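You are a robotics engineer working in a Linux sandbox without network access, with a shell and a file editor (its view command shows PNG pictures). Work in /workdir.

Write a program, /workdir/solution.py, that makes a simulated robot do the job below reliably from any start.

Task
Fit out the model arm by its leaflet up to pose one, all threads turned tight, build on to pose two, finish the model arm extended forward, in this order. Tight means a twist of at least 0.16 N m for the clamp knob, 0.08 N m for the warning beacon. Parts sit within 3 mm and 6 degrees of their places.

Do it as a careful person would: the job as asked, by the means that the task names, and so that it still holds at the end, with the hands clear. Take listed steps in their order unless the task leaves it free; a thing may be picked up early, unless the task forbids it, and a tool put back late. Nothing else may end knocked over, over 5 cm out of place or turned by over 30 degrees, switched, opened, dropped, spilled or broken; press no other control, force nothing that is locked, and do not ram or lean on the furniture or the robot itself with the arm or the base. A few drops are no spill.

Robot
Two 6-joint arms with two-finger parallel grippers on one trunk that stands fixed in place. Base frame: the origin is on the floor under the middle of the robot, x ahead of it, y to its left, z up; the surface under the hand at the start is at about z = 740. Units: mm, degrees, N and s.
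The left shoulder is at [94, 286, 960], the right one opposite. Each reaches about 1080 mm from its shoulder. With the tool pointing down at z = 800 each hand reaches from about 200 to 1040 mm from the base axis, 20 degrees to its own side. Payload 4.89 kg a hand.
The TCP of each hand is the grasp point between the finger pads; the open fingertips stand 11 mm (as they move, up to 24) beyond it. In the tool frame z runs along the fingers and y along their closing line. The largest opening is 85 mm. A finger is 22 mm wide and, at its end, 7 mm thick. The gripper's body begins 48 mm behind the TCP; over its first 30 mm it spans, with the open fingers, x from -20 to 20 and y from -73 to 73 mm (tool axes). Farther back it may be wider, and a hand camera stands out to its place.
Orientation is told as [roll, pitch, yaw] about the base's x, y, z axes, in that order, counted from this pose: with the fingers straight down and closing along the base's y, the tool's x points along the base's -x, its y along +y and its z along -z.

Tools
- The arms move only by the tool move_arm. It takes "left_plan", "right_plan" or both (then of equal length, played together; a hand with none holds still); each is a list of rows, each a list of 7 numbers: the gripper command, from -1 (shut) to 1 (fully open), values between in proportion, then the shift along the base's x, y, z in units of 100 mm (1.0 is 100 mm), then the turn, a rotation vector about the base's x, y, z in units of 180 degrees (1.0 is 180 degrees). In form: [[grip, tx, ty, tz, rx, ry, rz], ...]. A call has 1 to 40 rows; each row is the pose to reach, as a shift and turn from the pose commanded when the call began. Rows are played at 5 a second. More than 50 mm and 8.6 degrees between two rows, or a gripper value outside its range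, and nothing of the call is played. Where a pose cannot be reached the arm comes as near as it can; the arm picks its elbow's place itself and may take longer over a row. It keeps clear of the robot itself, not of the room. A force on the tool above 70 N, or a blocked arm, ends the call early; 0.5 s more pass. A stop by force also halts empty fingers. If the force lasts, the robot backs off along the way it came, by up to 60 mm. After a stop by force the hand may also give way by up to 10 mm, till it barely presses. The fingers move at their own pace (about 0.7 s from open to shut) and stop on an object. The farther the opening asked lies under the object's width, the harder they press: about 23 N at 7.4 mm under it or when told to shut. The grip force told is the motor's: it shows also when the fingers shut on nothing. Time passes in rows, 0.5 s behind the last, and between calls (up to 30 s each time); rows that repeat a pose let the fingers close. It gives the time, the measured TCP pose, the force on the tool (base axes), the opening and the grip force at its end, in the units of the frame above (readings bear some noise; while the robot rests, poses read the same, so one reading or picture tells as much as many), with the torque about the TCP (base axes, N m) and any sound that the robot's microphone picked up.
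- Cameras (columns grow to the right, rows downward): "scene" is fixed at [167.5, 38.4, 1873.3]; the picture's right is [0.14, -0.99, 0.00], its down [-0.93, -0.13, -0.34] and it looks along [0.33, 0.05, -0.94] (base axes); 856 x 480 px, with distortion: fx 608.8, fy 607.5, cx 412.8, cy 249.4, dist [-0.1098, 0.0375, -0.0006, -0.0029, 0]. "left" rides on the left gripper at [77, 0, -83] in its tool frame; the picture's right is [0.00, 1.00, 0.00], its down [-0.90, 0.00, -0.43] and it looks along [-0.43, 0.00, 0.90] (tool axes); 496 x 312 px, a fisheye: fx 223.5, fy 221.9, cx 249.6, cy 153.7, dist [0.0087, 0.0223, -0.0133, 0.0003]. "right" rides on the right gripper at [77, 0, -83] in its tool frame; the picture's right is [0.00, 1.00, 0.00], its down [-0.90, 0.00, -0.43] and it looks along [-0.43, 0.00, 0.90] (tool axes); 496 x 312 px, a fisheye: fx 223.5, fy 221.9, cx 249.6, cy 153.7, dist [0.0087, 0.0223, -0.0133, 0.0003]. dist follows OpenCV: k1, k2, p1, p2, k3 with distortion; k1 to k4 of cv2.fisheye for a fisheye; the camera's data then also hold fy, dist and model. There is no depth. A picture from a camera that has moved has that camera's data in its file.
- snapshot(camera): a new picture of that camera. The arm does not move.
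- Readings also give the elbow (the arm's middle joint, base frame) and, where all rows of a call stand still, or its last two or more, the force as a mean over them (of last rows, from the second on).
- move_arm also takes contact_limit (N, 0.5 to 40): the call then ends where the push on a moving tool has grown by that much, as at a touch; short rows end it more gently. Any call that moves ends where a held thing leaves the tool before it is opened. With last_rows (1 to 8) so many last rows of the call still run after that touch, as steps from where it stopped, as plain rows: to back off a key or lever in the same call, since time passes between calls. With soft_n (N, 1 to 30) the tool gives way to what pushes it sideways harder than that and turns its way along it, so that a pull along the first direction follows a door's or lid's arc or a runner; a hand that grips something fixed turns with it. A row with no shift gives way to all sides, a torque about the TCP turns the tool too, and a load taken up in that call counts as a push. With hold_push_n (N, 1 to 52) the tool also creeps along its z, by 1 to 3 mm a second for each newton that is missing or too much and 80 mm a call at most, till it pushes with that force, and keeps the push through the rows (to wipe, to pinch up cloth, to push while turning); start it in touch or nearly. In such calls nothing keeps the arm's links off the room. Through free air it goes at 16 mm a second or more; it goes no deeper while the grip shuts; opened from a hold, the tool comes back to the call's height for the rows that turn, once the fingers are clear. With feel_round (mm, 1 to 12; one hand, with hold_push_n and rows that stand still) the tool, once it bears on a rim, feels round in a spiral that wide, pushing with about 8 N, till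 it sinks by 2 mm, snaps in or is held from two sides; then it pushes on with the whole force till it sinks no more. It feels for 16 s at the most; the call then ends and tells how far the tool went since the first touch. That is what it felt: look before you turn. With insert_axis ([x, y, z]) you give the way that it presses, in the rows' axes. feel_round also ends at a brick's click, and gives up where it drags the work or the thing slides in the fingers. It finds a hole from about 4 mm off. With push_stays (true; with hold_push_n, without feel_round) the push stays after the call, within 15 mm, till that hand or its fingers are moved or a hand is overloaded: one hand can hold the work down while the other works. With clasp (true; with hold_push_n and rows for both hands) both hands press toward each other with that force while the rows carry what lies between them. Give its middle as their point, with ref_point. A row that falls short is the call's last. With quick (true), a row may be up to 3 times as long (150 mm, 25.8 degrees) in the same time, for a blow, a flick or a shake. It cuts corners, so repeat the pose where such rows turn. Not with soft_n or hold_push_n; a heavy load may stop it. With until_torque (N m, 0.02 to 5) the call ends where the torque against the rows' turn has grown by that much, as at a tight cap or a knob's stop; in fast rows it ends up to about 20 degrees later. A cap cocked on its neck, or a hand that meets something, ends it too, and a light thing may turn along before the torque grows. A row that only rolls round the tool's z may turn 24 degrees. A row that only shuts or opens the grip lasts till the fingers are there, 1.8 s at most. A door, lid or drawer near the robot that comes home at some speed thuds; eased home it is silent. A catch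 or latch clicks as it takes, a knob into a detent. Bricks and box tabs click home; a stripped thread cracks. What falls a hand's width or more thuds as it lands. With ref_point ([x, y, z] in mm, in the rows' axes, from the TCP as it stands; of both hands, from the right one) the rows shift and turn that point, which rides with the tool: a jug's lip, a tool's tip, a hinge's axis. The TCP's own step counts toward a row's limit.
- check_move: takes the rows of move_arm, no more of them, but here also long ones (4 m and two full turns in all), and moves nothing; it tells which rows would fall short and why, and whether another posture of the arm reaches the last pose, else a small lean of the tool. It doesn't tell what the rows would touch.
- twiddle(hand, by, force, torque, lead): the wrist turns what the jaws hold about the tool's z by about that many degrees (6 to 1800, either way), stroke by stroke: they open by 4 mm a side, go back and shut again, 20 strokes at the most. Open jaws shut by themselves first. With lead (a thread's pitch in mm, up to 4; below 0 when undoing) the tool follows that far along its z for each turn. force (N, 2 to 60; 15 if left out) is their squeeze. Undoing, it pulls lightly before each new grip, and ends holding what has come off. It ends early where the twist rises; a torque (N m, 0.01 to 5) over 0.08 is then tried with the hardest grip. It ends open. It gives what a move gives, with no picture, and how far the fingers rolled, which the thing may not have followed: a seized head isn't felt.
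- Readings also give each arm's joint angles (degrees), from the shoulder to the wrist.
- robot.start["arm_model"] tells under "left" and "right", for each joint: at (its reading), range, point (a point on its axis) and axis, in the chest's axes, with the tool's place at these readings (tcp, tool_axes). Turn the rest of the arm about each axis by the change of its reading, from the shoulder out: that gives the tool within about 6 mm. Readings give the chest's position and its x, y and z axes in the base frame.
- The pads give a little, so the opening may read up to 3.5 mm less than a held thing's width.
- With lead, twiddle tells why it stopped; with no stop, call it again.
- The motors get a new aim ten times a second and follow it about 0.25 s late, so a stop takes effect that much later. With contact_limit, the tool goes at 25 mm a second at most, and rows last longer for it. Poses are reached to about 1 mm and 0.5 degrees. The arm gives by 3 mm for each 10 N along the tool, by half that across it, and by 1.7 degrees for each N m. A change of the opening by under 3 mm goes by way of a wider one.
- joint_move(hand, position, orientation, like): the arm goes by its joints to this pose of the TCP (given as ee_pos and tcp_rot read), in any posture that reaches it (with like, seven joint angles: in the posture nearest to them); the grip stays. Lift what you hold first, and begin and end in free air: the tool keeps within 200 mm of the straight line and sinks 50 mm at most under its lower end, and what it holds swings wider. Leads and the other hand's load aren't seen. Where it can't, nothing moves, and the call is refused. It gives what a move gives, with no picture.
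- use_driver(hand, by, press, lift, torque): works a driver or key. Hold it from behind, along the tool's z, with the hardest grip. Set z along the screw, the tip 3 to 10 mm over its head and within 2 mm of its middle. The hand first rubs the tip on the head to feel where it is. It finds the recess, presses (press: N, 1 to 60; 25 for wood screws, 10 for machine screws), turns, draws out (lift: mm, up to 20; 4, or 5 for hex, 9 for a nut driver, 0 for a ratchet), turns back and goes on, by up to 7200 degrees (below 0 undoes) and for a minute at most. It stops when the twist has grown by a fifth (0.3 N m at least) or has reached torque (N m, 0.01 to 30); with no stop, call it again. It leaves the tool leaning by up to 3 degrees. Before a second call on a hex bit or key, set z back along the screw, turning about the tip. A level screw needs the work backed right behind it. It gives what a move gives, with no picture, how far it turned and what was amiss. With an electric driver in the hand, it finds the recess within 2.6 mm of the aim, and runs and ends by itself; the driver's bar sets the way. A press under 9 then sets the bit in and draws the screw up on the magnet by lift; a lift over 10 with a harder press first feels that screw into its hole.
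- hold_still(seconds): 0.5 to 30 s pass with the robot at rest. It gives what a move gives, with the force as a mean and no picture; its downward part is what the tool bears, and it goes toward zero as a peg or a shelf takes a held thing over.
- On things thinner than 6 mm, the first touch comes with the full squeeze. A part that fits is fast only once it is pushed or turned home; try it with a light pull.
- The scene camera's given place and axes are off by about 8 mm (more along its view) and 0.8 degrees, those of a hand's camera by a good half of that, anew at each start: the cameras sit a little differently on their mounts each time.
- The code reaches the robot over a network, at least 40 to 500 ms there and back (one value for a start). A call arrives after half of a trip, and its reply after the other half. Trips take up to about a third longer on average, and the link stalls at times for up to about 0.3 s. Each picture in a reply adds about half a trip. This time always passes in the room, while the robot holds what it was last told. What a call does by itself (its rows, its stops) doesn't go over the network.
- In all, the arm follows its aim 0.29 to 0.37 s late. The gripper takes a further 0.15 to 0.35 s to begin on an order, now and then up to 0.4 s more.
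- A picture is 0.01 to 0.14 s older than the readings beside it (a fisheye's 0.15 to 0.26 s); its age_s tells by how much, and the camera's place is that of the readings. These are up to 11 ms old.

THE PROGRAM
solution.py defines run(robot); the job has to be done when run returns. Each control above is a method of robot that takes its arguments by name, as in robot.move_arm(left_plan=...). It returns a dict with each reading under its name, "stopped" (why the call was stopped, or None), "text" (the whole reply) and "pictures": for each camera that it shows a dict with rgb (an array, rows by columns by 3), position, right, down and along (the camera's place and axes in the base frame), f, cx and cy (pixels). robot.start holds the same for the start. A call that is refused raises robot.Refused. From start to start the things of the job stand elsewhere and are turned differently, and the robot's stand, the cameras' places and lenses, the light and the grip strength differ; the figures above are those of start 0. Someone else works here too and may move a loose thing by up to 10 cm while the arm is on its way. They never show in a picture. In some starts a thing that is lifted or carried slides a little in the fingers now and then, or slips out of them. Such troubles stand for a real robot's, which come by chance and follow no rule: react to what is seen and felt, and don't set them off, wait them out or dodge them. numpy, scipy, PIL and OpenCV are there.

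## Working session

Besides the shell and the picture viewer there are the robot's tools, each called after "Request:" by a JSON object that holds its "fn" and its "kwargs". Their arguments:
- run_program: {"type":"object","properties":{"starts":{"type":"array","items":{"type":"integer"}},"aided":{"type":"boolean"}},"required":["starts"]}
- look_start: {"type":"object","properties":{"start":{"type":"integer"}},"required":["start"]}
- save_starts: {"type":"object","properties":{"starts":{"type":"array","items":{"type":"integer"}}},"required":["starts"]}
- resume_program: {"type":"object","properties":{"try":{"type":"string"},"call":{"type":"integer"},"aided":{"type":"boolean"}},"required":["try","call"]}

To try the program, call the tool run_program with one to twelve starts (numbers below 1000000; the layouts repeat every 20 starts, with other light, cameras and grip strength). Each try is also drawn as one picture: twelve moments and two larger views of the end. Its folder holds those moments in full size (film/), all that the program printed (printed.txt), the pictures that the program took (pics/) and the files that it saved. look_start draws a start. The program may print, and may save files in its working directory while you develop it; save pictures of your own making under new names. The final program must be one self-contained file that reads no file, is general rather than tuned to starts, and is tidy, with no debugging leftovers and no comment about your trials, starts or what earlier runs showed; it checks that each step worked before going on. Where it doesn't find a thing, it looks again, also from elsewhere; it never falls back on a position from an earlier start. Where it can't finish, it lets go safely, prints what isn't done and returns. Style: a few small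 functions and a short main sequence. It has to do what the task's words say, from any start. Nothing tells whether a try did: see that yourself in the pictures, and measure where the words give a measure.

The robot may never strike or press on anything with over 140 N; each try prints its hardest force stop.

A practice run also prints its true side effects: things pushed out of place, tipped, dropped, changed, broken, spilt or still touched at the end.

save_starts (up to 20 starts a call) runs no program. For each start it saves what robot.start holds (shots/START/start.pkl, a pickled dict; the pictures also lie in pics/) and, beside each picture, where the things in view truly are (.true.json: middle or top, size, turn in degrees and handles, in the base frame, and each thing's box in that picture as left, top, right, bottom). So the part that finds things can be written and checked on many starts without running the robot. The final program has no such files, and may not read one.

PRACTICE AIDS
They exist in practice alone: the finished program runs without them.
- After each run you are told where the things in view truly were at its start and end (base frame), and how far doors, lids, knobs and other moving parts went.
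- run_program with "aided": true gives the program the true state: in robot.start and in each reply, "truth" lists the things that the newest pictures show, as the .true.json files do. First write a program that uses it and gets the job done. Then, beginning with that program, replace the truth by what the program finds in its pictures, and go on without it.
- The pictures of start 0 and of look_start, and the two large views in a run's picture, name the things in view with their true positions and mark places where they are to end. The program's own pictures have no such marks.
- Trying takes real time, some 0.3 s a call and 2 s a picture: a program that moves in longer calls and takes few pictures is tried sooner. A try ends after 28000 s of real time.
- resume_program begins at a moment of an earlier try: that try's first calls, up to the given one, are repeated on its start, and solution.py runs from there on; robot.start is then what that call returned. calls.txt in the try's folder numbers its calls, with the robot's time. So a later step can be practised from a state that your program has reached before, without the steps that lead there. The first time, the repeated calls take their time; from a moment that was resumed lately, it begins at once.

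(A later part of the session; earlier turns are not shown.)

View /workdir/v/a.png

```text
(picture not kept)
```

```bash
cd /workdir; cat > lib1.py <<'E'
import numpy as np, cv2, pickle, time
from scipy.spatial.transform import Rotation as Rot
np.set_printoptions(precision=2,suppress=True,linewidth=150)
R0 = np.diag([-1., 1., -1.])
def rot(*v): return Rot.from_rotvec(v,degrees=True).as_matrix()
def rpy(r=0,p=0,y=0): return Rot.from_euler('xyz',[r,p,y],degrees=True).as_matrix()@R0
CAMP=np.array([77.,0,-83]); CAMA=np.array([-0.4302,0,0.9028])
def rv(R): return Rot.from_matrix(R).as_rotvec(degrees=True)
OUT=open('out.txt','w')
def say(*a): print(*a,file=OUT,flush=True)
class H:
    log=[]; last=None
    def __init__(s,robot,h,gap=None):
        s.r=robot; s.h=h; H.last=H.last or robot.start
        s.gap=gap if gap is not None else (85 if H.last[h+'_gripper_force']<3 else 0)
    def pose(s): return np.array(H.last[s.h+'_ee_pos'],float), rpy(*H.last[s.h+'_tcp_rot'])
    def rep(s,tag):
        o=H.last; h=s.h
        extra=[l for l in o['text'].split('\n') if not l.startswith(('left_','right_','chest','time_s','left joints','right joints'))]
        say(f"{o['time_s']:.1f}",tag,np.array(o[h+'_ee_pos']),np.array(o[h+'_tcp_rot']),'F',np.array(o[h+'_wrist_force']),'T',np.array(o[h+'_wrist_torque']),'gap',o[h+'_finger_gap'],o[h+'_gripper_force'],*extra)
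    def rows(s,rows,tag='',**kw):
        g=s.gap/42.5-1
        H.last=s.r.move_arm(**{s.h+'_plan':[[g,*map(float,np.r_[np.array(d)/100,np.array(w)/180])] for d,w in rows]},**kw)
        if tag or H.last['stopped']: s.rep(tag)
        return H.last
    def by(s,d,w=(0,0,0),step=45,n=1,tag='',turn=8,**kw):
        d=np.array(d,float);w=np.array(w,float)
        n=int(max(n,np.ceil(np.linalg.norm(d)/step),np.ceil(np.linalg.norm(w)/turn)))
        return s.rows([(d*(i+1)/n,w*(i+1)/n) for i in range(n)],tag,**kw)
    def go(s,p,R=None,gap=None,fine=0,**kw):
        if gap is not None: s.gap=gap
        for i in range(1+fine):
            p0,Rr=s.pose(); R=Rr if R is None else R
            s.by(np.array(p,float)-p0,rv(R@Rr.T),**kw)
    def grip(s,gap): s.gap=gap; s.by([0,0,0],tag='grip')
    def look(s,target,dist,R):
        c=np.array(target,float)-dist*(R@CAMA); return s.go(c-R@CAMP,R)
    def call(s,name,**kw): H.last=getattr(s.r,name)(hand=s.h,**kw); s.rep(name)
    def snap(s,name,cam=None):
        cam=cam or s.h; o=s.r.snapshot(camera=cam); pic=o['pictures'][cam]
        H.log.append(dict(name=name,hand=cam,pic=pic,last=H.last,truth=o.get('truth')))
        pickle.dump(H.log,open('log.pkl','wb')); return o
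    def truth(s,*names):
        for t in s.r.snapshot(camera='scene')['truth']:
            if any(n in t['name'] for n in names): say('   truth',t['name'],t['centre'],t.get('yaw'),t.get('tilt'),t.get('now'))
B=np.array([670,130,740.])
E
cat > main.py <<'E'
def run(robot):
    l=H(robot,'left')
    for p in ([500,400,900],[420,300,850],[367,312,820]):
        for i in range(4):
            l.go(p,rpy(),gap=45); say(l.pose()[0]-p,rv(l.pose()[1]@rpy().T))
    e=np.array([-1.07,.2,-.66])
    l.go(e+[367,312,767],fine=1,tag='down'); l.grip(0); l.snap('held0')
    l.by([0,0,80],tag='up'); l.snap('held')
    S=B+[-46,139,0]+e
    l.go(S+[0,0,100]); l.go(S+[0,0,27+24],fine=1,tag='over')
    l.by([0,0,-20],step=3,contact_limit=4,tag='touch')
    l.by([0,0,0],n=5,hold_push_n=8,feel_round=4,tag='feel')
    l.truth('knob')
    l.call('twiddle',by=1440,force=25,torque=0.22,lead=1.25)
    l.truth('knob'); l.snap('after')
E
cat lib1.py main.py > solution.py; cat > last.sh <<'E'
d=$(ls -d runs/* | tail -1); cat $d/out.txt
E
```

```text
(no output)
```

Request:
{"fn": "run_program", "kwargs": {"starts": [0], "aided": true}}

```text
start 0: the program ran to its end; ended at 100 s after 27 calls; force stops 0; side effects: none; picture: runs/006_start0/film.png
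truly, at the start (base frame, mm): clamp knob middle [367.0, 312.0, 750.0], turned 34.0 degrees; clamp knob middle [427.0, 117.0, 750.0], turned -92.0 degrees; warning beacon middle [581.0, 459.0, 760.0], turned -155.0 degrees; stop button middle [525.0, -212.0, 752.0], turned -175.0 degrees; red motor middle [626.0, 390.0, 758.0], turned 49.0 degrees; yellow motor middle [543.0, 257.0, 757.0], turned -82.0 degrees; white encoder middle [499.0, 365.0, 747.0], turned -73.0 degrees; green motor middle [549.0, 147.0, 754.0], turned -68.0 degrees; orange encoder middle [653.0, -192.0, 747.0], turned -68.0 degrees; blue motor middle [534.0, 48.0, 750.0], turned -78.0 degrees; force sensor middle [498.0, -277.0, 752.0], turned 81.0 degrees; model hand middle [676.0, -28.0, 763.0], turned -165.0 degrees; model arm wrist middle [688.0, 119.0, 1022.0], turned to -0.0 degrees (shut -100.0, open 100.0); model arm elbow middle [683.0, 122.0, 957.0], turned to 0.0 degrees (shut -30.0, open 135.0); model arm shoulder middle [666.0, 132.0, 871.0], turned to 0.0 degrees (shut -30.0, open 90.0); arm leaflet middle [870.0, 409.0, 873.0], turned -89.0 degrees
truly, at the end (base frame, mm): clamp knob middle [624.0, 268.0, 762.0], turned 68.0 degrees; clamp knob middle [427.0, 117.0, 750.0], turned -92.0 degrees; warning beacon middle [581.0, 459.0, 760.0], turned -155.0 degrees; stop button middle [525.0, -212.0, 752.0], turned -175.0 degrees; red motor middle [626.0, 390.0, 758.0], turned 49.0 degrees; yellow motor middle [543.0, 257.0, 757.0], turned -82.0 degrees; white encoder middle [499.0, 365.0, 747.0], turned -73.0 degrees; green motor middle [549.0, 147.0, 754.0], turned -68.0 degrees; orange encoder middle [653.0, -192.0, 747.0], turned -68.0 degrees; blue motor middle [534.0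, 48.0, 750.0], turned -78.0 degrees; force sensor middle [498.0, -277.0, 752.0], turned 81.0 degrees; model hand middle [676.0, -28.0, 763.0], turned -165.0 degrees; model arm turret middle [659.0, 136.0, 808.0], turned to -0.0 degrees (shut -30.0, open 30.0); model arm shoulder middle [666.0, 132.0, 871.0], turned to 0.0 degrees (shut -30.0, open 90.0); model arm elbow middle [683.0, 122.0, 957.0], turned to 0.0 degrees (shut -30.0, open 135.0); model arm wrist middle [688.0, 119.0, 1022.0], turned to -0.0 degrees (shut -100.0, open 100.0)
truly, parts that move: model arm wrist turns from -100 (shut) to 100 (open) degrees: -0 at the start, -0 to -0 on the way, -0 at the end; model arm elbow turns from -30 (shut) to 135 (open) degrees: 0 at the start, 0 to 0 on the way, 0 at the end; model arm shoulder turns from -30 (shut) to 90 (open) degrees: 0 at the start, 0 to 0 on the way, 0 at the end; model arm turret turns from -30 (shut) to 30 (open) degrees: -0 at the start, -0 to -0 on the way, -0 at the end
```

```bash
cd /workdir; sh last.sh
```

```text
[0.2 0.1 1. ] [0. 0. 0.]
[ 0.   0.1 -0.7] [0. 0. 0.]
[0.1 0.2 0.4] [0. 0. 0.]
[ 0.   0.2 -0.7] [0. 0. 0.]
[-1.1 -0.4 -0.3] [ 0.1 -0.1  0. ]
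[ 0.3 -0.2  0. ] [0. 0. 0.]
[ 0.3 -0.2  0. ] [0. 0. 0.]
[ 0.3 -0.2  0. ] [0. 0. 0.]
[-0.7  0.  -0.1] [-0.1 -0.1 -0. ]
[0.6 0.3 0.1] [0. 0. 0.]
[-0.5  0.2  0.1] [0. 0. 0.]
[0.6 0.1 0.2] [0. 0. 0.]
14.5 down [365.4 312.9 766.4] [0. 0. 0.] F [-0.1 -0.2 -0.8] T [-0.01 -0.01 -0.02] gap 45.2 0.1
15.5 down [366.5 311.7 766.1] [0. 0. 0.] F [ 0.9  0.1 -0.4] T [-0.02  0.03 -0.03] gap 45.2 0.0
16.9 grip [366.5 311.7 766. ] [0. 0. 0.] F [ 0.3  0.1 -0.5] T [-0.01  0.02 -0.03] gap 28.0 23.2
19.2 up [366.6 311.  847.5] [0. 0. 0.] F [ 0.1 -0.3  1. ] T [ 0.02 -0.04 -0.04] gap 28.0 23.3
23.4 over [622.4 269.6 789.8] [0. 0. 0.] F [0.4 0.2 0.2] T [0.01 0.01 0.  ] gap 28.0 23.2
24.4 over [623.2 269.  790.5] [0. 0. 0.] F [ 0.5 -1.2  0.6] T [0.01 0.01 0.02] gap 28.0 22.7
25.8 touch [623.4 268.7 786.3] [-0.1  0.   0. ] F [-0.2 -1.6 -0.8] T [0. 0. 0.] gap 28.0 22.7 stopped in row 4 (left hand): the force on the tool changed by as much as was asked; the commanded pose now lies on the row's line, as far along as the tool got
32.0 feel [622.8 268.1 781.7] [-0.7  0.  -0.2] F [ 0.7 -0.9  0.1] T [-0.02  0.   -0.02] gap 28.0 22.9 the left tool went since the first touch: [-0.2, -0.5, -4.2] stopped in row 5 (left hand): it sank and bears again, or is held from two sides; the commanded pose is now the measured one
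   truth clamp knob [624.0, 268.0, 766.0] 35.0 0 None
   truth clamp knob [427.0, 117.0, 750.0] -92.0 0 None
99.3 twiddle [624.1 267.9 777.9] [  -0.2   -0.3 -150.4] F [-0.1  0.3 -0.6] T [-0.01 -0.02 -0.01] gap 41.7 0.0 fingers rolled: 1050.0 strokes: 7
   truth clamp knob [624.0, 268.0, 762.0] 68.0 0 None
   truth clamp knob [427.0, 117.0, 750.0] -92.0 0 None
```

```bash
cd /workdir; tail -5 runs/006_start0/calls.txt; cat > main.py <<'E'
def run(robot):
    l=H(robot,'left',42); e=np.array([-1.07,.2,-.66])
    for i in range(4):
        l.go(l.pose()[0],rpy(0,0,-75));l.go(l.pose()[0],rpy())
        l.call('twiddle',by=1440,force=25,torque=0.22,lead=1.25)
        l.truth('knob')
        if 'stop' in H.last['text'] or 'twist' in H.last['text']: break
    say({k:v for k,v in H.last.items() if not k.startswith(('left','right','chest','text','truth'))})
    l.by([0,0,80]); l.go(l.pose()[0],rpy(0,0,-75));l.go(l.pose()[0],rpy())
    # red motor, yaw 49 -> grasp at -41
    R=rpy(0,-15,-41); c=np.array([626,390,758.])+e
    l.go(c+[0,0,100],R,gap=55); l.go(c+[0,0,14],tag='down'); l.grip(0); l.by([0,0,100]); l.snap('red')
    R=rpy(0,-15,-90); S=B+[0,66,27+18+14]+e
    l.go(S+[0,0,50],R); l.go(S+[0,0,14],fine=1,tag='over')
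    l.by([0,0,-20],step=3,contact_limit=4,tag='touch'); l.truth('red')
    l.by([0,0,0],n=5,hold_push_n=15,feel_round=4,insert_axis=[0,0,-1],tag='feel'); l.truth('red')
    l.by([0,0,-12],step=2,contact_limit=30,tag='press'); l.truth('red')
    l.grip(55); l.by([0,20,80]); l.truth('red')
    # beacon
    c=np.array([581,459,760.])+e
    l.go(c+[0,0,130],rpy(),gap=50); l.go(c+[0,0,14],tag='down'); l.grip(0); l.by([0,0,100]); l.snap('beacon')
    S=B+[25,128.5,29+20+14]+e
    l.go(S+[0,0,50]); l.go(S+[0,0,4],fine=1,tag='over')
    l.by([0,0,-20],step=3,contact_limit=4,tag='touch'); l.truth('beacon')
    l.by([0,0,0],n=5,hold_push_n=8,feel_round=4,tag='feel'); l.truth('beacon')
    for i in range(16):
        l.call('twiddle',by=120,force=25,torque=0.12,lead=1.25)
        if i%4==0: l.truth('beacon')
        if 'stop' in H.last['text'] or 'twist' in H.last['text']: break
        l.go(l.pose()[0],rpy())
    l.truth('beacon')
E
cat lib1.py main.py > solution.py
```

```text
23 32.0 s move_arm
24 32.1 s snapshot
25 99.3 s twiddle
26 99.4 s snapshot
27 99.6 s snapshot
```

Request:
{"fn": "resume_program", "kwargs": {"try": "runs/006_start0", "call": 25, "aided": true}}

```text
start 0: the program ran to its end; ended at 261 s after 43 calls; force stops 0; side effects: none; picture: runs/007_start0/film.png
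truly, at the start (base frame, mm): clamp knob middle [367.0, 312.0, 750.0], turned 34.0 degrees; clamp knob middle [427.0, 117.0, 750.0], turned -92.0 degrees; warning beacon middle [581.0, 459.0, 760.0], turned -155.0 degrees; stop button middle [525.0, -212.0, 752.0], turned -175.0 degrees; red motor middle [626.0, 390.0, 758.0], turned 49.0 degrees; yellow motor middle [543.0, 257.0, 757.0], turned -82.0 degrees; white encoder middle [499.0, 365.0, 747.0], turned -73.0 degrees; green motor middle [549.0, 147.0, 754.0], turned -68.0 degrees; orange encoder middle [653.0, -192.0, 747.0], turned -68.0 degrees; blue motor middle [534.0, 48.0, 750.0], turned -78.0 degrees; force sensor middle [498.0, -277.0, 752.0], turned 81.0 degrees; model hand middle [676.0, -28.0, 763.0], turned -165.0 degrees; model arm wrist middle [688.0, 119.0, 1022.0], turned to -0.0 degrees (shut -100.0, open 100.0); model arm elbow middle [683.0, 122.0, 957.0], turned to 0.0 degrees (shut -30.0, open 135.0); model arm shoulder middle [666.0, 132.0, 871.0], turned to 0.0 degrees (shut -30.0, open 90.0); arm leaflet middle [870.0, 409.0, 873.0], turned -89.0 degrees
truly, at the end (base frame, mm): clamp knob middle [624.0, 268.0, 758.0], turned 42.0 degrees; clamp knob middle [427.0, 117.0, 750.0], turned -92.0 degrees; warning beacon middle [652.0, 470.0, 760.0], turned -162.0 degrees; stop button middle [525.0, -212.0, 752.0], turned -175.0 degrees; red motor middle [670.0, 196.0, 786.0], turned 0.0 degrees; yellow motor middle [543.0, 257.0, 757.0], turned -82.0 degrees; white encoder middle [499.0, 365.0, 747.0], turned -73.0 degrees; green motor middle [549.0, 147.0, 754.0], turned -68.0 degrees; orange encoder middle [653.0, -192.0, 747.0], turned -68.0 degrees; blue motor middle [534.0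, 48.0, 750.0], turned -78.0 degrees; force sensor middle [498.0, -277.0, 752.0], turned 81.0 degrees; model hand middle [676.0, -28.0, 763.0], turned -165.0 degrees; model arm turret middle [659.0, 136.0, 808.0], turned to -0.0 degrees (shut -30.0, open 30.0); model arm shoulder middle [666.0, 132.0, 871.0], turned to 0.0 degrees (shut -30.0, open 90.0); model arm elbow middle [683.0, 122.0, 957.0], turned to 0.0 degrees (shut -30.0, open 135.0); arm leaflet middle [870.0, 409.0, 873.0], turned -89.0 degrees
truly, parts that move: model arm wrist turns from -100 (shut) to 100 (open) degrees: -0 at the start, -0 to -0 on the way, -0 at the end; model arm elbow turns from -30 (shut) to 135 (open) degrees: 0 at the start, 0 to 0 on the way, 0 at the end; model arm shoulder turns from -30 (shut) to 90 (open) degrees: 0 at the start, 0 to 0 on the way, 0 at the end; model arm turret turns from -30 (shut) to 30 (open) degrees: -0 at the start, -0 to -0 on the way, -0 at the end
```

```bash
cd /workdir; sh last.sh
```

```text
173.0 twiddle [624.4 268.4 775.7] [   0.7    0.2 -149.6] F [-0.1 -0.2  0. ] T [-0.02  0.01 -0.03] gap 41.7 0.0 fingers rolled: 1050.0 strokes: 7
   truth clamp knob [624.0, 268.0, 758.0] 100.0 0 None
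   truth clamp knob [427.0, 117.0, 750.0] -92.0 0 None
194.2 twiddle [624.8 268.  775.6] [-0.5  0.4 -0.9] F [-0.6 -0.8 -0.4] T [-0.01 -0.02  0.04] gap 41.7 0.1 fingers rolled: 38.0 strokes: 2 stopped: the twist at the wrist rose to the torque asked for
   truth clamp knob [624.0, 268.0, 758.0] 42.0 0 None
   truth clamp knob [427.0, 117.0, 750.0] -92.0 0 None
{'stopped': 'the twist at the wrist rose to the torque asked for', 'time_s': 194.2, 'fingers rolled': 38.0, 'strokes': 2, 'pictures': {}}
204.4 down [625.  389.2 770.6] [  0.2 -14.9 -41.2] F [ 0.8 -0.6 -0.3] T [0.01 0.01 0.  ] gap 55.5 0.0
206.6 grip [624.9 389.5 770.5] [  0.2 -14.8 -41.1] F [ 0.5 -0.9 -0.1] T [-0.02  0.04  0.  ] gap 34.7 22.8
212.3 over [668.8 195.9 811.6] [ -0.3 -15.2 -90. ] F [ 0.4  0.1 -1.8] T [ 0.   -0.01  0.02] gap 34.7 23.0
213.3 over [669.8 196.1 812. ] [ -0.3 -15.2 -90. ] F [-0.1 -0.4 -1.6] T [0.01 0.03 0.  ] gap 34.7 22.9
214.6 touch [669.2 195.6 808.7] [ -0.3 -15.2 -90. ] F [-0.5  0.   0.2] T [-0.01 -0.01 -0.04] gap 34.7 23.0 stopped in row 3 (left hand): the force on the tool changed by as much as was asked; the commanded pose now lies on the row's line, as far along as the tool got
   truth red motor [669.0, 194.0, 796.0] 0.0 0 None
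218.5 feel [670.1 197.2 797.3] [ -0.2 -15.3 -89.8] F [-0.3 -0.2  1.1] T [0.   0.05 0.  ] gap 34.7 22.2 the left tool went since the first touch: [0.7, 1.5, -11.4] heard: snap stopped in row 5 (left hand): it sank and bears again, or is held from two sides; the commanded pose is now the measured one
   truth red motor [670.0, 196.0, 786.0] 0.0 0 None
220.7 press [669.8 197.2 793.1] [  0.  -15.6 -89.8] F [-5.4  0.4 17.7] T [-0.07  0.02 -0.04] gap 34.7 22.7
   truth red motor [670.0, 196.0, 786.0] 0.0 0 None
223.3 grip [669.8 197.2 793.1] [  0.  -15.6 -89.8] F [-0.2 -0.5 -0.2] T [-0.02 -0.02  0.  ] gap 55.5 0.0
   truth red motor [670.0, 196.0, 786.0] 0.0 0 None
229.2 down [580.5 457.8 773.3] [ 0.1 -0.2 -0.3] F [-0.2  0.1 -0.1] T [0.04 0.02 0.01] gap 50.4 0.1
230.8 grip [580.4 457.8 773.1] [ 0.1 -0.2 -0.3] F [0.  0.5 0.4] T [0.04 0.02 0.01] gap 0.0 18.1
237.4 over [694.9 257.8 806.5] [ 0.1 -0.2 -0.3] F [-0.9 -0.3  0.4] T [-0.03  0.01  0.01] gap 0.0 18.2
238.3 over [694.6 258.6 806.4] [ 0.1 -0.2 -0.3] F [ 0.4  0.6 -0.1] T [ 0.01  0.04 -0.01] gap 0.0 18.4
240.2 touch [694.8 259.5 794.8] [ 0.1 -0.2 -0.3] F [ 1.  -0.5  1.2] T [0.   0.02 0.03] gap 0.0 17.5 stopped in row 6 (left hand): the force on the tool changed by as much as was asked; the commanded pose now lies on the row's line, as far along as the tool got
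   truth warning beacon [652.0, 470.0, 760.0] -162.0 0 None
257.8 feel [696.1 258.8 794.9] [ 0.2 -0.4 -0.3] F [0.9 3.4 7.9] T [ 0.05  0.04 -0.06] gap 0.0 17.9 the left tool went since the first touch: [1.3, -0.7, 0.0]
   truth warning beacon [652.0, 470.0, 760.0] -162.0 0 None
260.3 twiddle [695.7 258.7 795. ] [ 0.1 -0.2 -0.3] F [-0.7  0.1  1.1] T [ 0.   -0.02 -0.01] gap 0.0 18.0 fingers rolled: 0.0 strokes: 0 stopped: the jaws are shut, and hold nothing
   truth warning beacon [652.0, 470.0, 760.0] -162.0 0 None
   truth warning beacon [652.0, 470.0, 760.0] -162.0 0 None
```

```bash
cd /workdir; grep -n "" runs/007_start0/calls.txt | sed -n '50,56p'; cat >> lib1.py <<'E'
EB={'left':np.array([-1.07,.2,-.66]),'right':np.array([.28,-.08,.57])}
def where(robot,name,k=0):
    t=[t for t in robot.snapshot(camera='scene')['truth'] if name in t['name']][k]; return np.array(t['centre']),t['yaw']
E
cat > main.py <<'E'
def run(robot):
    l=H(robot,'left',55); e=EB['left']; r=H(robot,'right',85)
    c=np.array([652,470,760.])+e
    l.go(c+[0,0,130],rpy(),gap=50); l.go(c+[0,0,12],tag='down'); l.grip(0); l.by([0,0,100]); l.snap('beacon')
    S=B+[25,128.5,29+20+12]+e
    l.go(S+[0,0,50]); l.go(S+[0,0,5],fine=1,tag='over')
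    l.by([0,0,-20],step=3,contact_limit=4,tag='touch'); l.truth('beacon')
    l.by([0,0,0],n=5,hold_push_n=8,feel_round=4,tag='feel'); l.truth('beacon')
    for i in range(16):
        l.call('twiddle',by=120,force=25,torque=0.12,lead=1.25)
        if i%4==0: l.truth('beacon')
        if H.last['stopped']: break
        l.go(l.pose()[0],rpy())
    l.truth('beacon'); l.by([0,0,100]); l.go([500,350,950],rpy())
    e=EB['right']; c,_=where(robot,'stop')
    r.go(c+[0,0,130],rpy(),gap=55); c,_=where(robot,'stop'); r.go(c+e+[0,0,14],tag='down'); r.grip(0); r.by([0,0,100]); r.snap('stop')
    S=B+[43,-72,28+12+14]+e
    r.go(S+[0,-30,60]); r.go(S+[0,0,5],fine=1,tag='over')
    r.by([0,0,-20],step=3,contact_limit=4,tag='touch'); r.truth('stop')
    r.by([0,0,0],n=5,hold_push_n=15,feel_round=4,tag='feel'); r.truth('stop')
    r.grip(50); r.by([0,-10,60]); r.truth('stop'); r.go([550,-250,1000])
    # waist: grip the upper arm by its narrow sides
    W=rot(0,0,-30); R=rpy(0,-55,-30); P=B+W@[-5,0,150]+EB['left']
    l.go(P-R[:,2]*90,R,gap=75); l.go(P-R[:,2]*10,tag='at'); l.snap('w0'); l.grip(0)
    for i in range(6):
        l.by([0,0,0],[0,0,5],n=2,ref_point=list(B+EB['left']-l.pose()[0]),tag='turn'); l.truth('turret')
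    l.grip(75); l.truth('turret','shoulder'); l.by(-l.pose()[1][:,2]*90); l.snap('w1')
E
cat lib1.py main.py > solution.py
```

```text
50:50 220.8 s snapshot
51:51 223.3 s move_arm
52:52 224.5 s move_arm
53:53 224.6 s snapshot
54:54 227.8 s move_arm
55:55 229.2 s move_arm
56:56 230.8 s move_arm
```

Request:
{"fn": "resume_program", "kwargs": {"try": "runs/007_start0", "call": 54, "aided": true}}

```text
start 0: the program ran to its end; ended at 319 s after 55 calls; force stops 0; side effects: none; picture: runs/008_start0/film.png
truly, at the start (base frame, mm): clamp knob middle [367.0, 312.0, 750.0], turned 34.0 degrees; clamp knob middle [427.0, 117.0, 750.0], turned -92.0 degrees; warning beacon middle [581.0, 459.0, 760.0], turned -155.0 degrees; stop button middle [525.0, -212.0, 752.0], turned -175.0 degrees; red motor middle [626.0, 390.0, 758.0], turned 49.0 degrees; yellow motor middle [543.0, 257.0, 757.0], turned -82.0 degrees; white encoder middle [499.0, 365.0, 747.0], turned -73.0 degrees; green motor middle [549.0, 147.0, 754.0], turned -68.0 degrees; orange encoder middle [653.0, -192.0, 747.0], turned -68.0 degrees; blue motor middle [534.0, 48.0, 750.0], turned -78.0 degrees; force sensor middle [498.0, -277.0, 752.0], turned 81.0 degrees; model hand middle [676.0, -28.0, 763.0], turned -165.0 degrees; model arm wrist middle [688.0, 119.0, 1022.0], turned to -0.0 degrees (shut -100.0, open 100.0); model arm elbow middle [683.0, 122.0, 957.0], turned to 0.0 degrees (shut -30.0, open 135.0); model arm shoulder middle [666.0, 132.0, 871.0], turned to 0.0 degrees (shut -30.0, open 90.0); arm leaflet middle [870.0, 409.0, 873.0], turned -89.0 degrees
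truly, at the end (base frame, mm): clamp knob middle [624.0, 268.0, 758.0], turned 42.0 degrees; clamp knob middle [427.0, 117.0, 750.0], turned -92.0 degrees; warning beacon middle [581.0, 459.0, 760.0], turned -155.0 degrees; stop button middle [595.0, -201.0, 752.0], turned 172.0 degrees; red motor middle [670.0, 196.0, 786.0], turned 0.0 degrees; yellow motor middle [543.0, 257.0, 757.0], turned -82.0 degrees; white encoder middle [499.0, 365.0, 747.0], turned -73.0 degrees; green motor middle [549.0, 147.0, 754.0], turned -68.0 degrees; orange encoder middle [653.0, -192.0, 747.0], turned -68.0 degrees; blue motor middle [534.0, 48.0, 750.0], turned -78.0 degrees; force sensor middle [498.0, -277.0, 752.0], turned 81.0 degrees; model hand middle [676.0, -28.0, 763.0], turned -165.0 degrees; model arm elbow middle [685.0, 129.0, 957.0], turned to 0.0 degrees (shut -30.0, open 135.0); model arm shoulder middle [665.0, 130.0, 871.0], turned to 0.1 degrees (shut -30.0, open 90.0); model arm wrist middle [691.0, 129.0, 1022.0], turned to 0.0 degrees (shut -100.0, open 100.0); model arm turret middle [657.0, 130.0, 808.0], turned to 28.6 degrees (shut -30.0, open 30.0)
truly, parts that move: model arm wrist turns from -100 (shut) to 100 (open) degrees: -0 at the start, -0 to -0 on the way, 0 at the end; model arm elbow turns from -30 (shut) to 135 (open) degrees: 0 at the start, 0 to 0 on the way, 0 at the end; model arm shoulder turns from -30 (shut) to 90 (open) degrees: 0 at the start, 0 to 0.1 on the way, 0.1 at the end; model arm turret turns from -30 (shut) to 30 (open) degrees: -0 at the start, -0 to 28.6 on the way, 28.6 at the end
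```

```bash
cd /workdir; sh last.sh
```

```text
230.4 down [650.2 471.6 772.1] [0.  0.3 0.2] F [1.1 0.3 0. ] T [ 0.03 -0.02  0.01] gap 50.5 0.0
232.0 grip [650.1 471.6 772. ] [0.  0.3 0.2] F [-0.5 -0.6  0. ] T [-0.04  0.06  0.02] gap 0.0 18.2
238.3 over [694.1 258.1 805.4] [0.  0.3 0.2] F [ 0.1 -0.7  0.3] T [-0.02  0.01  0.01] gap 0.0 17.8
239.3 over [694.1 258.1 805.4] [0.  0.3 0.2] F [-0.1 -0.2  0.1] T [ 0.01 -0.01  0.02] gap 0.0 18.3
241.2 touch [694. 258. 795.] [0.  0.3 0.2] F [ 0.7 -0.7  0.1] T [ 0.    0.   -0.01] gap 0.0 18.0 stopped in row 6 (left hand): the force on the tool changed by as much as was asked; the commanded pose now lies on the row's line, as far along as the tool got
   truth warning beacon [581.0, 459.0, 760.0] -155.0 0 None
258.8 feel [693.9 254.3 795. ] [ 0.1 -0.2  0.2] F [4.3 0.3 8.2] T [ 0.05 -0.13 -0.01] gap 0.0 18.5 the left tool went since the first touch: [-0.2, -3.5, 0.0]
   truth warning beacon [581.0, 459.0, 760.0] -155.0 0 None
261.2 twiddle [693.9 254.4 795.1] [0.1 0.  0.2] F [0.2 0.  0. ] T [0.   0.03 0.03] gap 0.0 18.0 fingers rolled: 0.0 strokes: 0 stopped: the jaws are shut, and hold nothing
   truth warning beacon [581.0, 459.0, 760.0] -155.0 0 None
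   truth warning beacon [581.0, 459.0, 760.0] -155.0 0 None
268.8 down [ 525.1 -212.7  766.9] [0. 0. 0.] F [ 0.  -0.7 -0.1] T [-0.01 -0.01 -0.02] gap 55.4 0.1
270.4 grip [ 525.  -212.7  766.7] [0. 0. 0.] F [ 0.7  0.9 -0.4] T [0.01 0.02 0.01] gap 0.0 18.6
275.3 over [714.4  59.2 800.3] [-0.1  0.   0. ] F [-0.6  0.1 -0.4] T [-0.02  0.02 -0.01] gap 0.0 18.6
276.3 over [713.1  57.  799.3] [0. 0. 0.] F [ 0.6  0.9 -0.9] T [ 0.02 -0.02  0.01] gap 0.0 18.3
277.9 touch [712.9  57.3 793. ] [0. 0. 0.] F [-0.4  0.7  0.1] T [-0.03 -0.02 -0.01] gap 0.0 18.3 stopped in row 5 (right hand): the force on the tool changed by as much as was asked; the commanded pose now lies on the row's line, as far along as the tool got
   truth stop button [595.0, -201.0, 752.0] 172.0 0 None
295.5 feel [714.3  52.8 792.8] [ 0.3 -0.3  0. ] F [ 1.5  2.4 10.2] T [ 0.09 -0.01 -0.02] gap 0.0 18.7 the right tool went since the first touch: [1.3, -4.4, 0.0]
   truth stop button [595.0, -201.0, 752.0] 172.0 0 None
297.8 grip [714.   52.5 792.9] [ 0.4 -0.2  0. ] F [ 0.1 -1.   0.3] T [ 0.   -0.03 -0.02] gap 50.4 0.1
   truth stop button [595.0, -201.0, 752.0] 172.0 0 None
305.5 at [657.7 136.2 895.3] [  0.1 -54.9 -30. ] F [ 0.5  0.3 -0.8] T [0.02 0.01 0.  ] gap 74.9 0.0
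307.9 grip [658.  136.7 895.1] [  0.3 -55.  -29.9] F [0.5 5.  0.6] T [-0.1   0.11 -0.05] gap 46.9 23.2
309.1 turn [657.6 135.8 895.2] [  0.2 -54.9 -25.8] F [-0.4  4.6  0.5] T [-0.04  0.07 -0.33] gap 46.9 22.8
   truth model arm turret [658.0, 136.0, 808.0] None None 4.1
310.5 turn [657.3 134.9 895.5] [  0.1 -54.9 -20.6] F [ 0.6  4.  -0.1] T [-0.06  0.04 -0.27] gap 46.9 22.9
   truth model arm turret [658.0, 135.0, 808.0] None None 9.1
311.9 turn [657.  133.7 895.2] [  0.1 -54.9 -15.5] F [0.1 5.2 1. ] T [ 0.   0.1 -0.3] gap 46.9 23.2
   truth model arm turret [658.0, 134.0, 808.0] None None 14.0
313.2 turn [656.5 132.4 895.4] [  0.  -55.1 -10.4] F [1.  1.1 1.8] T [-0.02  0.02 -0.27] gap 46.9 22.8
   truth model arm turret [657.0, 132.0, 808.0] None None 18.9
314.6 turn [656.2 131.2 895.4] [ -0.1 -55.3  -5.3] F [2.9 0.9 2.2] T [-0.06 -0.02 -0.32] gap 46.9 22.3
   truth model arm turret [657.0, 131.0, 808.0] None None 23.9
316.0 turn [656.2 130.3 895.4] [ -0.2 -55.1  -0.4] F [ 0.7  0.6 -0.3] T [-0.02 -0.07 -0.31] gap 46.9 23.1
   truth model arm turret [657.0, 130.0, 808.0] None None 28.5
317.6 grip [656.2 130.2 895.4] [ -0.2 -55.1   0.1] F [ 0.3 -0.1 -0.2] T [-0.01 -0.01  0.01] gap 75.4 0.0
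   truth model arm shoulder [665.0, 130.0, 871.0] None None 0.1
   truth model arm turret [657.0, 130.0, 808.0] None None 28.6
```

```bash
cd /workdir; tail -3 runs/008_start0/calls.txt; cat >> lib1.py <<'E'
def pick(a,name,Rf,dz,gap,k=0):
    for i in range(2):
        c,yaw=where(a.r,name,k); R=Rf(yaw); p=c+EB[a.h]+(dz(R) if callable(dz) else np.array([0,0,dz]))
        a.go(p+[0,0,120],R,gap=gap); a.go(p,fine=1)
        if np.linalg.norm(where(a.r,name,k)[0]-c)<3: break
        a.by([0,0,120])
    a.grip(0); p1,R1=a.pose(); a.snap(name+'0'); a.by([0,0,100]); a.snap(name); a.truth(name)
    return p-c-EB[a.h],R,yaw
def insert(a,name,axis,push=15):
    axis=np.array(axis,float)
    a.by(axis*20,step=3,contact_limit=4,tag='touch'); a.truth(name)
    a.by([0,0,0],n=5,hold_push_n=push,feel_round=4,insert_axis=list(axis),tag='feel'); a.truth(name)
E
cat > main.py <<'E'
def run(robot):
    l=H(robot,'left',75); e=EB['left']; r=H(robot,'right',50)
    l.go([500,350,950],rpy())
    pick(l,'beacon',lambda y:rpy(),12,50)
    S=B+[25,128.5,29+20+12]+e
    l.go(S+[0,0,50]); l.go(S+[0,0,5],fine=1,tag='over'); insert(l,'beacon',[0,0,-1],8)
    for i in range(25):
        l.call('twiddle',by=120,force=25,torque=0.12,lead=1.25)
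        if i%4==0: l.truth('beacon')
        if H.last['stopped']: break
        l.go(l.pose()[0],rpy())
    l.truth('beacon'); l.by([0,0,100]); l.go([500,350,950],rpy())
    e=EB['right']
    pick(r,'stop',lambda y:rpy(),14,55)
    S=B+[43,-72,28+12+14]+e
    r.go(S+[0,-30,60]); r.go(S+[0,0,5],fine=1,tag='over'); insert(r,'stop',[0,0,-1])
    r.grip(50); r.by([0,-10,60]); r.truth('stop'); r.go([550,-250,1000])
    e=EB['left']
    d,R,yaw=pick(l,'yellow m',lambda y:rpy(0,-25,y+90),lambda R:-R[:,2]*10,55)
    R1=rpy(0,-25,0); S=B+[-34-18,0,90]+e-R1[:,2]*10
    l.go(S+[-50,0,0],R1); l.snap('y1'); l.go(S+[-14,0,0],fine=1,tag='over'); l.snap('y2'); insert(l,'yellow m',[1,0,0])
    l.grip(55); l.by([-50,0,60]); l.snap('y3'); l.truth('yellow m','turret')
E
cat lib1.py main.py > solution.py
```

```text
107 317.7 s snapshot
108 319.1 s move_arm
109 319.2 s snapshot
```

Request:
{"fn": "resume_program", "kwargs": {"try": "runs/008_start0", "call": 109, "aided": true}}

```text
start 0: the program ran to its end; ended at 700 s after 122 calls; force stops 1, the hardest at 70 N; side effects: none; picture: runs/009_start0/film.png
truly, at the start (base frame, mm): clamp knob middle [367.0, 312.0, 750.0], turned 34.0 degrees; clamp knob middle [427.0, 117.0, 750.0], turned -92.0 degrees; warning beacon middle [581.0, 459.0, 760.0], turned -155.0 degrees; stop button middle [525.0, -212.0, 752.0], turned -175.0 degrees; red motor middle [626.0, 390.0, 758.0], turned 49.0 degrees; yellow motor middle [543.0, 257.0, 757.0], turned -82.0 degrees; white encoder middle [499.0, 365.0, 747.0], turned -73.0 degrees; green motor middle [549.0, 147.0, 754.0], turned -68.0 degrees; orange encoder middle [653.0, -192.0, 747.0], turned -68.0 degrees; blue motor middle [534.0, 48.0, 750.0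], turned -78.0 degrees; force sensor middle [498.0, -277.0, 752.0], turned 81.0 degrees; model hand middle [676.0, -28.0, 763.0], turned -165.0 degrees; model arm wrist middle [688.0, 119.0, 1022.0], turned to -0.0 degrees (shut -100.0, open 100.0); model arm elbow middle [683.0, 122.0, 957.0], turned to 0.0 degrees (shut -30.0, open 135.0); model arm shoulder middle [666.0, 132.0, 871.0], turned to 0.0 degrees (shut -30.0, open 90.0); arm leaflet middle [870.0, 409.0, 873.0], turned -89.0 degrees
truly, at the end (base frame, mm): clamp knob middle [624.0, 268.0, 758.0], turned 42.0 degrees; clamp knob middle [427.0, 117.0, 750.0], turned -92.0 degrees; warning beacon middle [695.0, 258.0, 784.0], turned -12.0 degrees; stop button middle [713.0, 58.0, 772.0], turned 171.0 degrees; red motor middle [670.0, 196.0, 786.0], turned 0.0 degrees; yellow motor middle [620.0, 130.0, 830.0], turned -90.0 degrees; white encoder middle [499.0, 365.0, 747.0], turned -73.0 degrees; green motor middle [549.0, 147.0, 754.0], turned -68.0 degrees; orange encoder middle [653.0, -192.0, 747.0], turned -68.0 degrees; blue motor middle [534.0, 48.0, 750.0], turned -78.0 degrees; force sensor middle [498.0, -277.0, 752.0], turned 81.0 degrees; model hand middle [676.0, -28.0, 763.0], turned -165.0 degrees; model arm shoulder middle [665.0, 130.0, 871.0], turned to 0.1 degrees (shut -30.0, open 90.0); model arm turret middle [657.0, 130.0, 808.0], turned to 30.0 degrees (shut -30.0, open 30.0); model arm elbow middle [685.0, 130.0, 957.0], turned to 0.0 degrees (shut -30.0, open 135.0); model arm wrist middle [691.0, 130.0, 1022.0], turned to 0.0 degrees (shut -100.0, open 100.0)
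truly, parts that move: model arm wrist turns from -100 (shut) to 100 (open) degrees: -0 at the start, -0 to -0 on the way, 0 at the end; model arm elbow turns from -30 (shut) to 135 (open) degrees: 0 at the start, 0 to 0 on the way, 0 at the end; model arm shoulder turns from -30 (shut) to 90 (open) degrees: 0 at the start, 0 to 0.1 on the way, 0.1 at the end; model arm turret turns from -30 (shut) to 30 (open) degrees: -0 at the start, -0 to 30 on the way, 30 at the end
```

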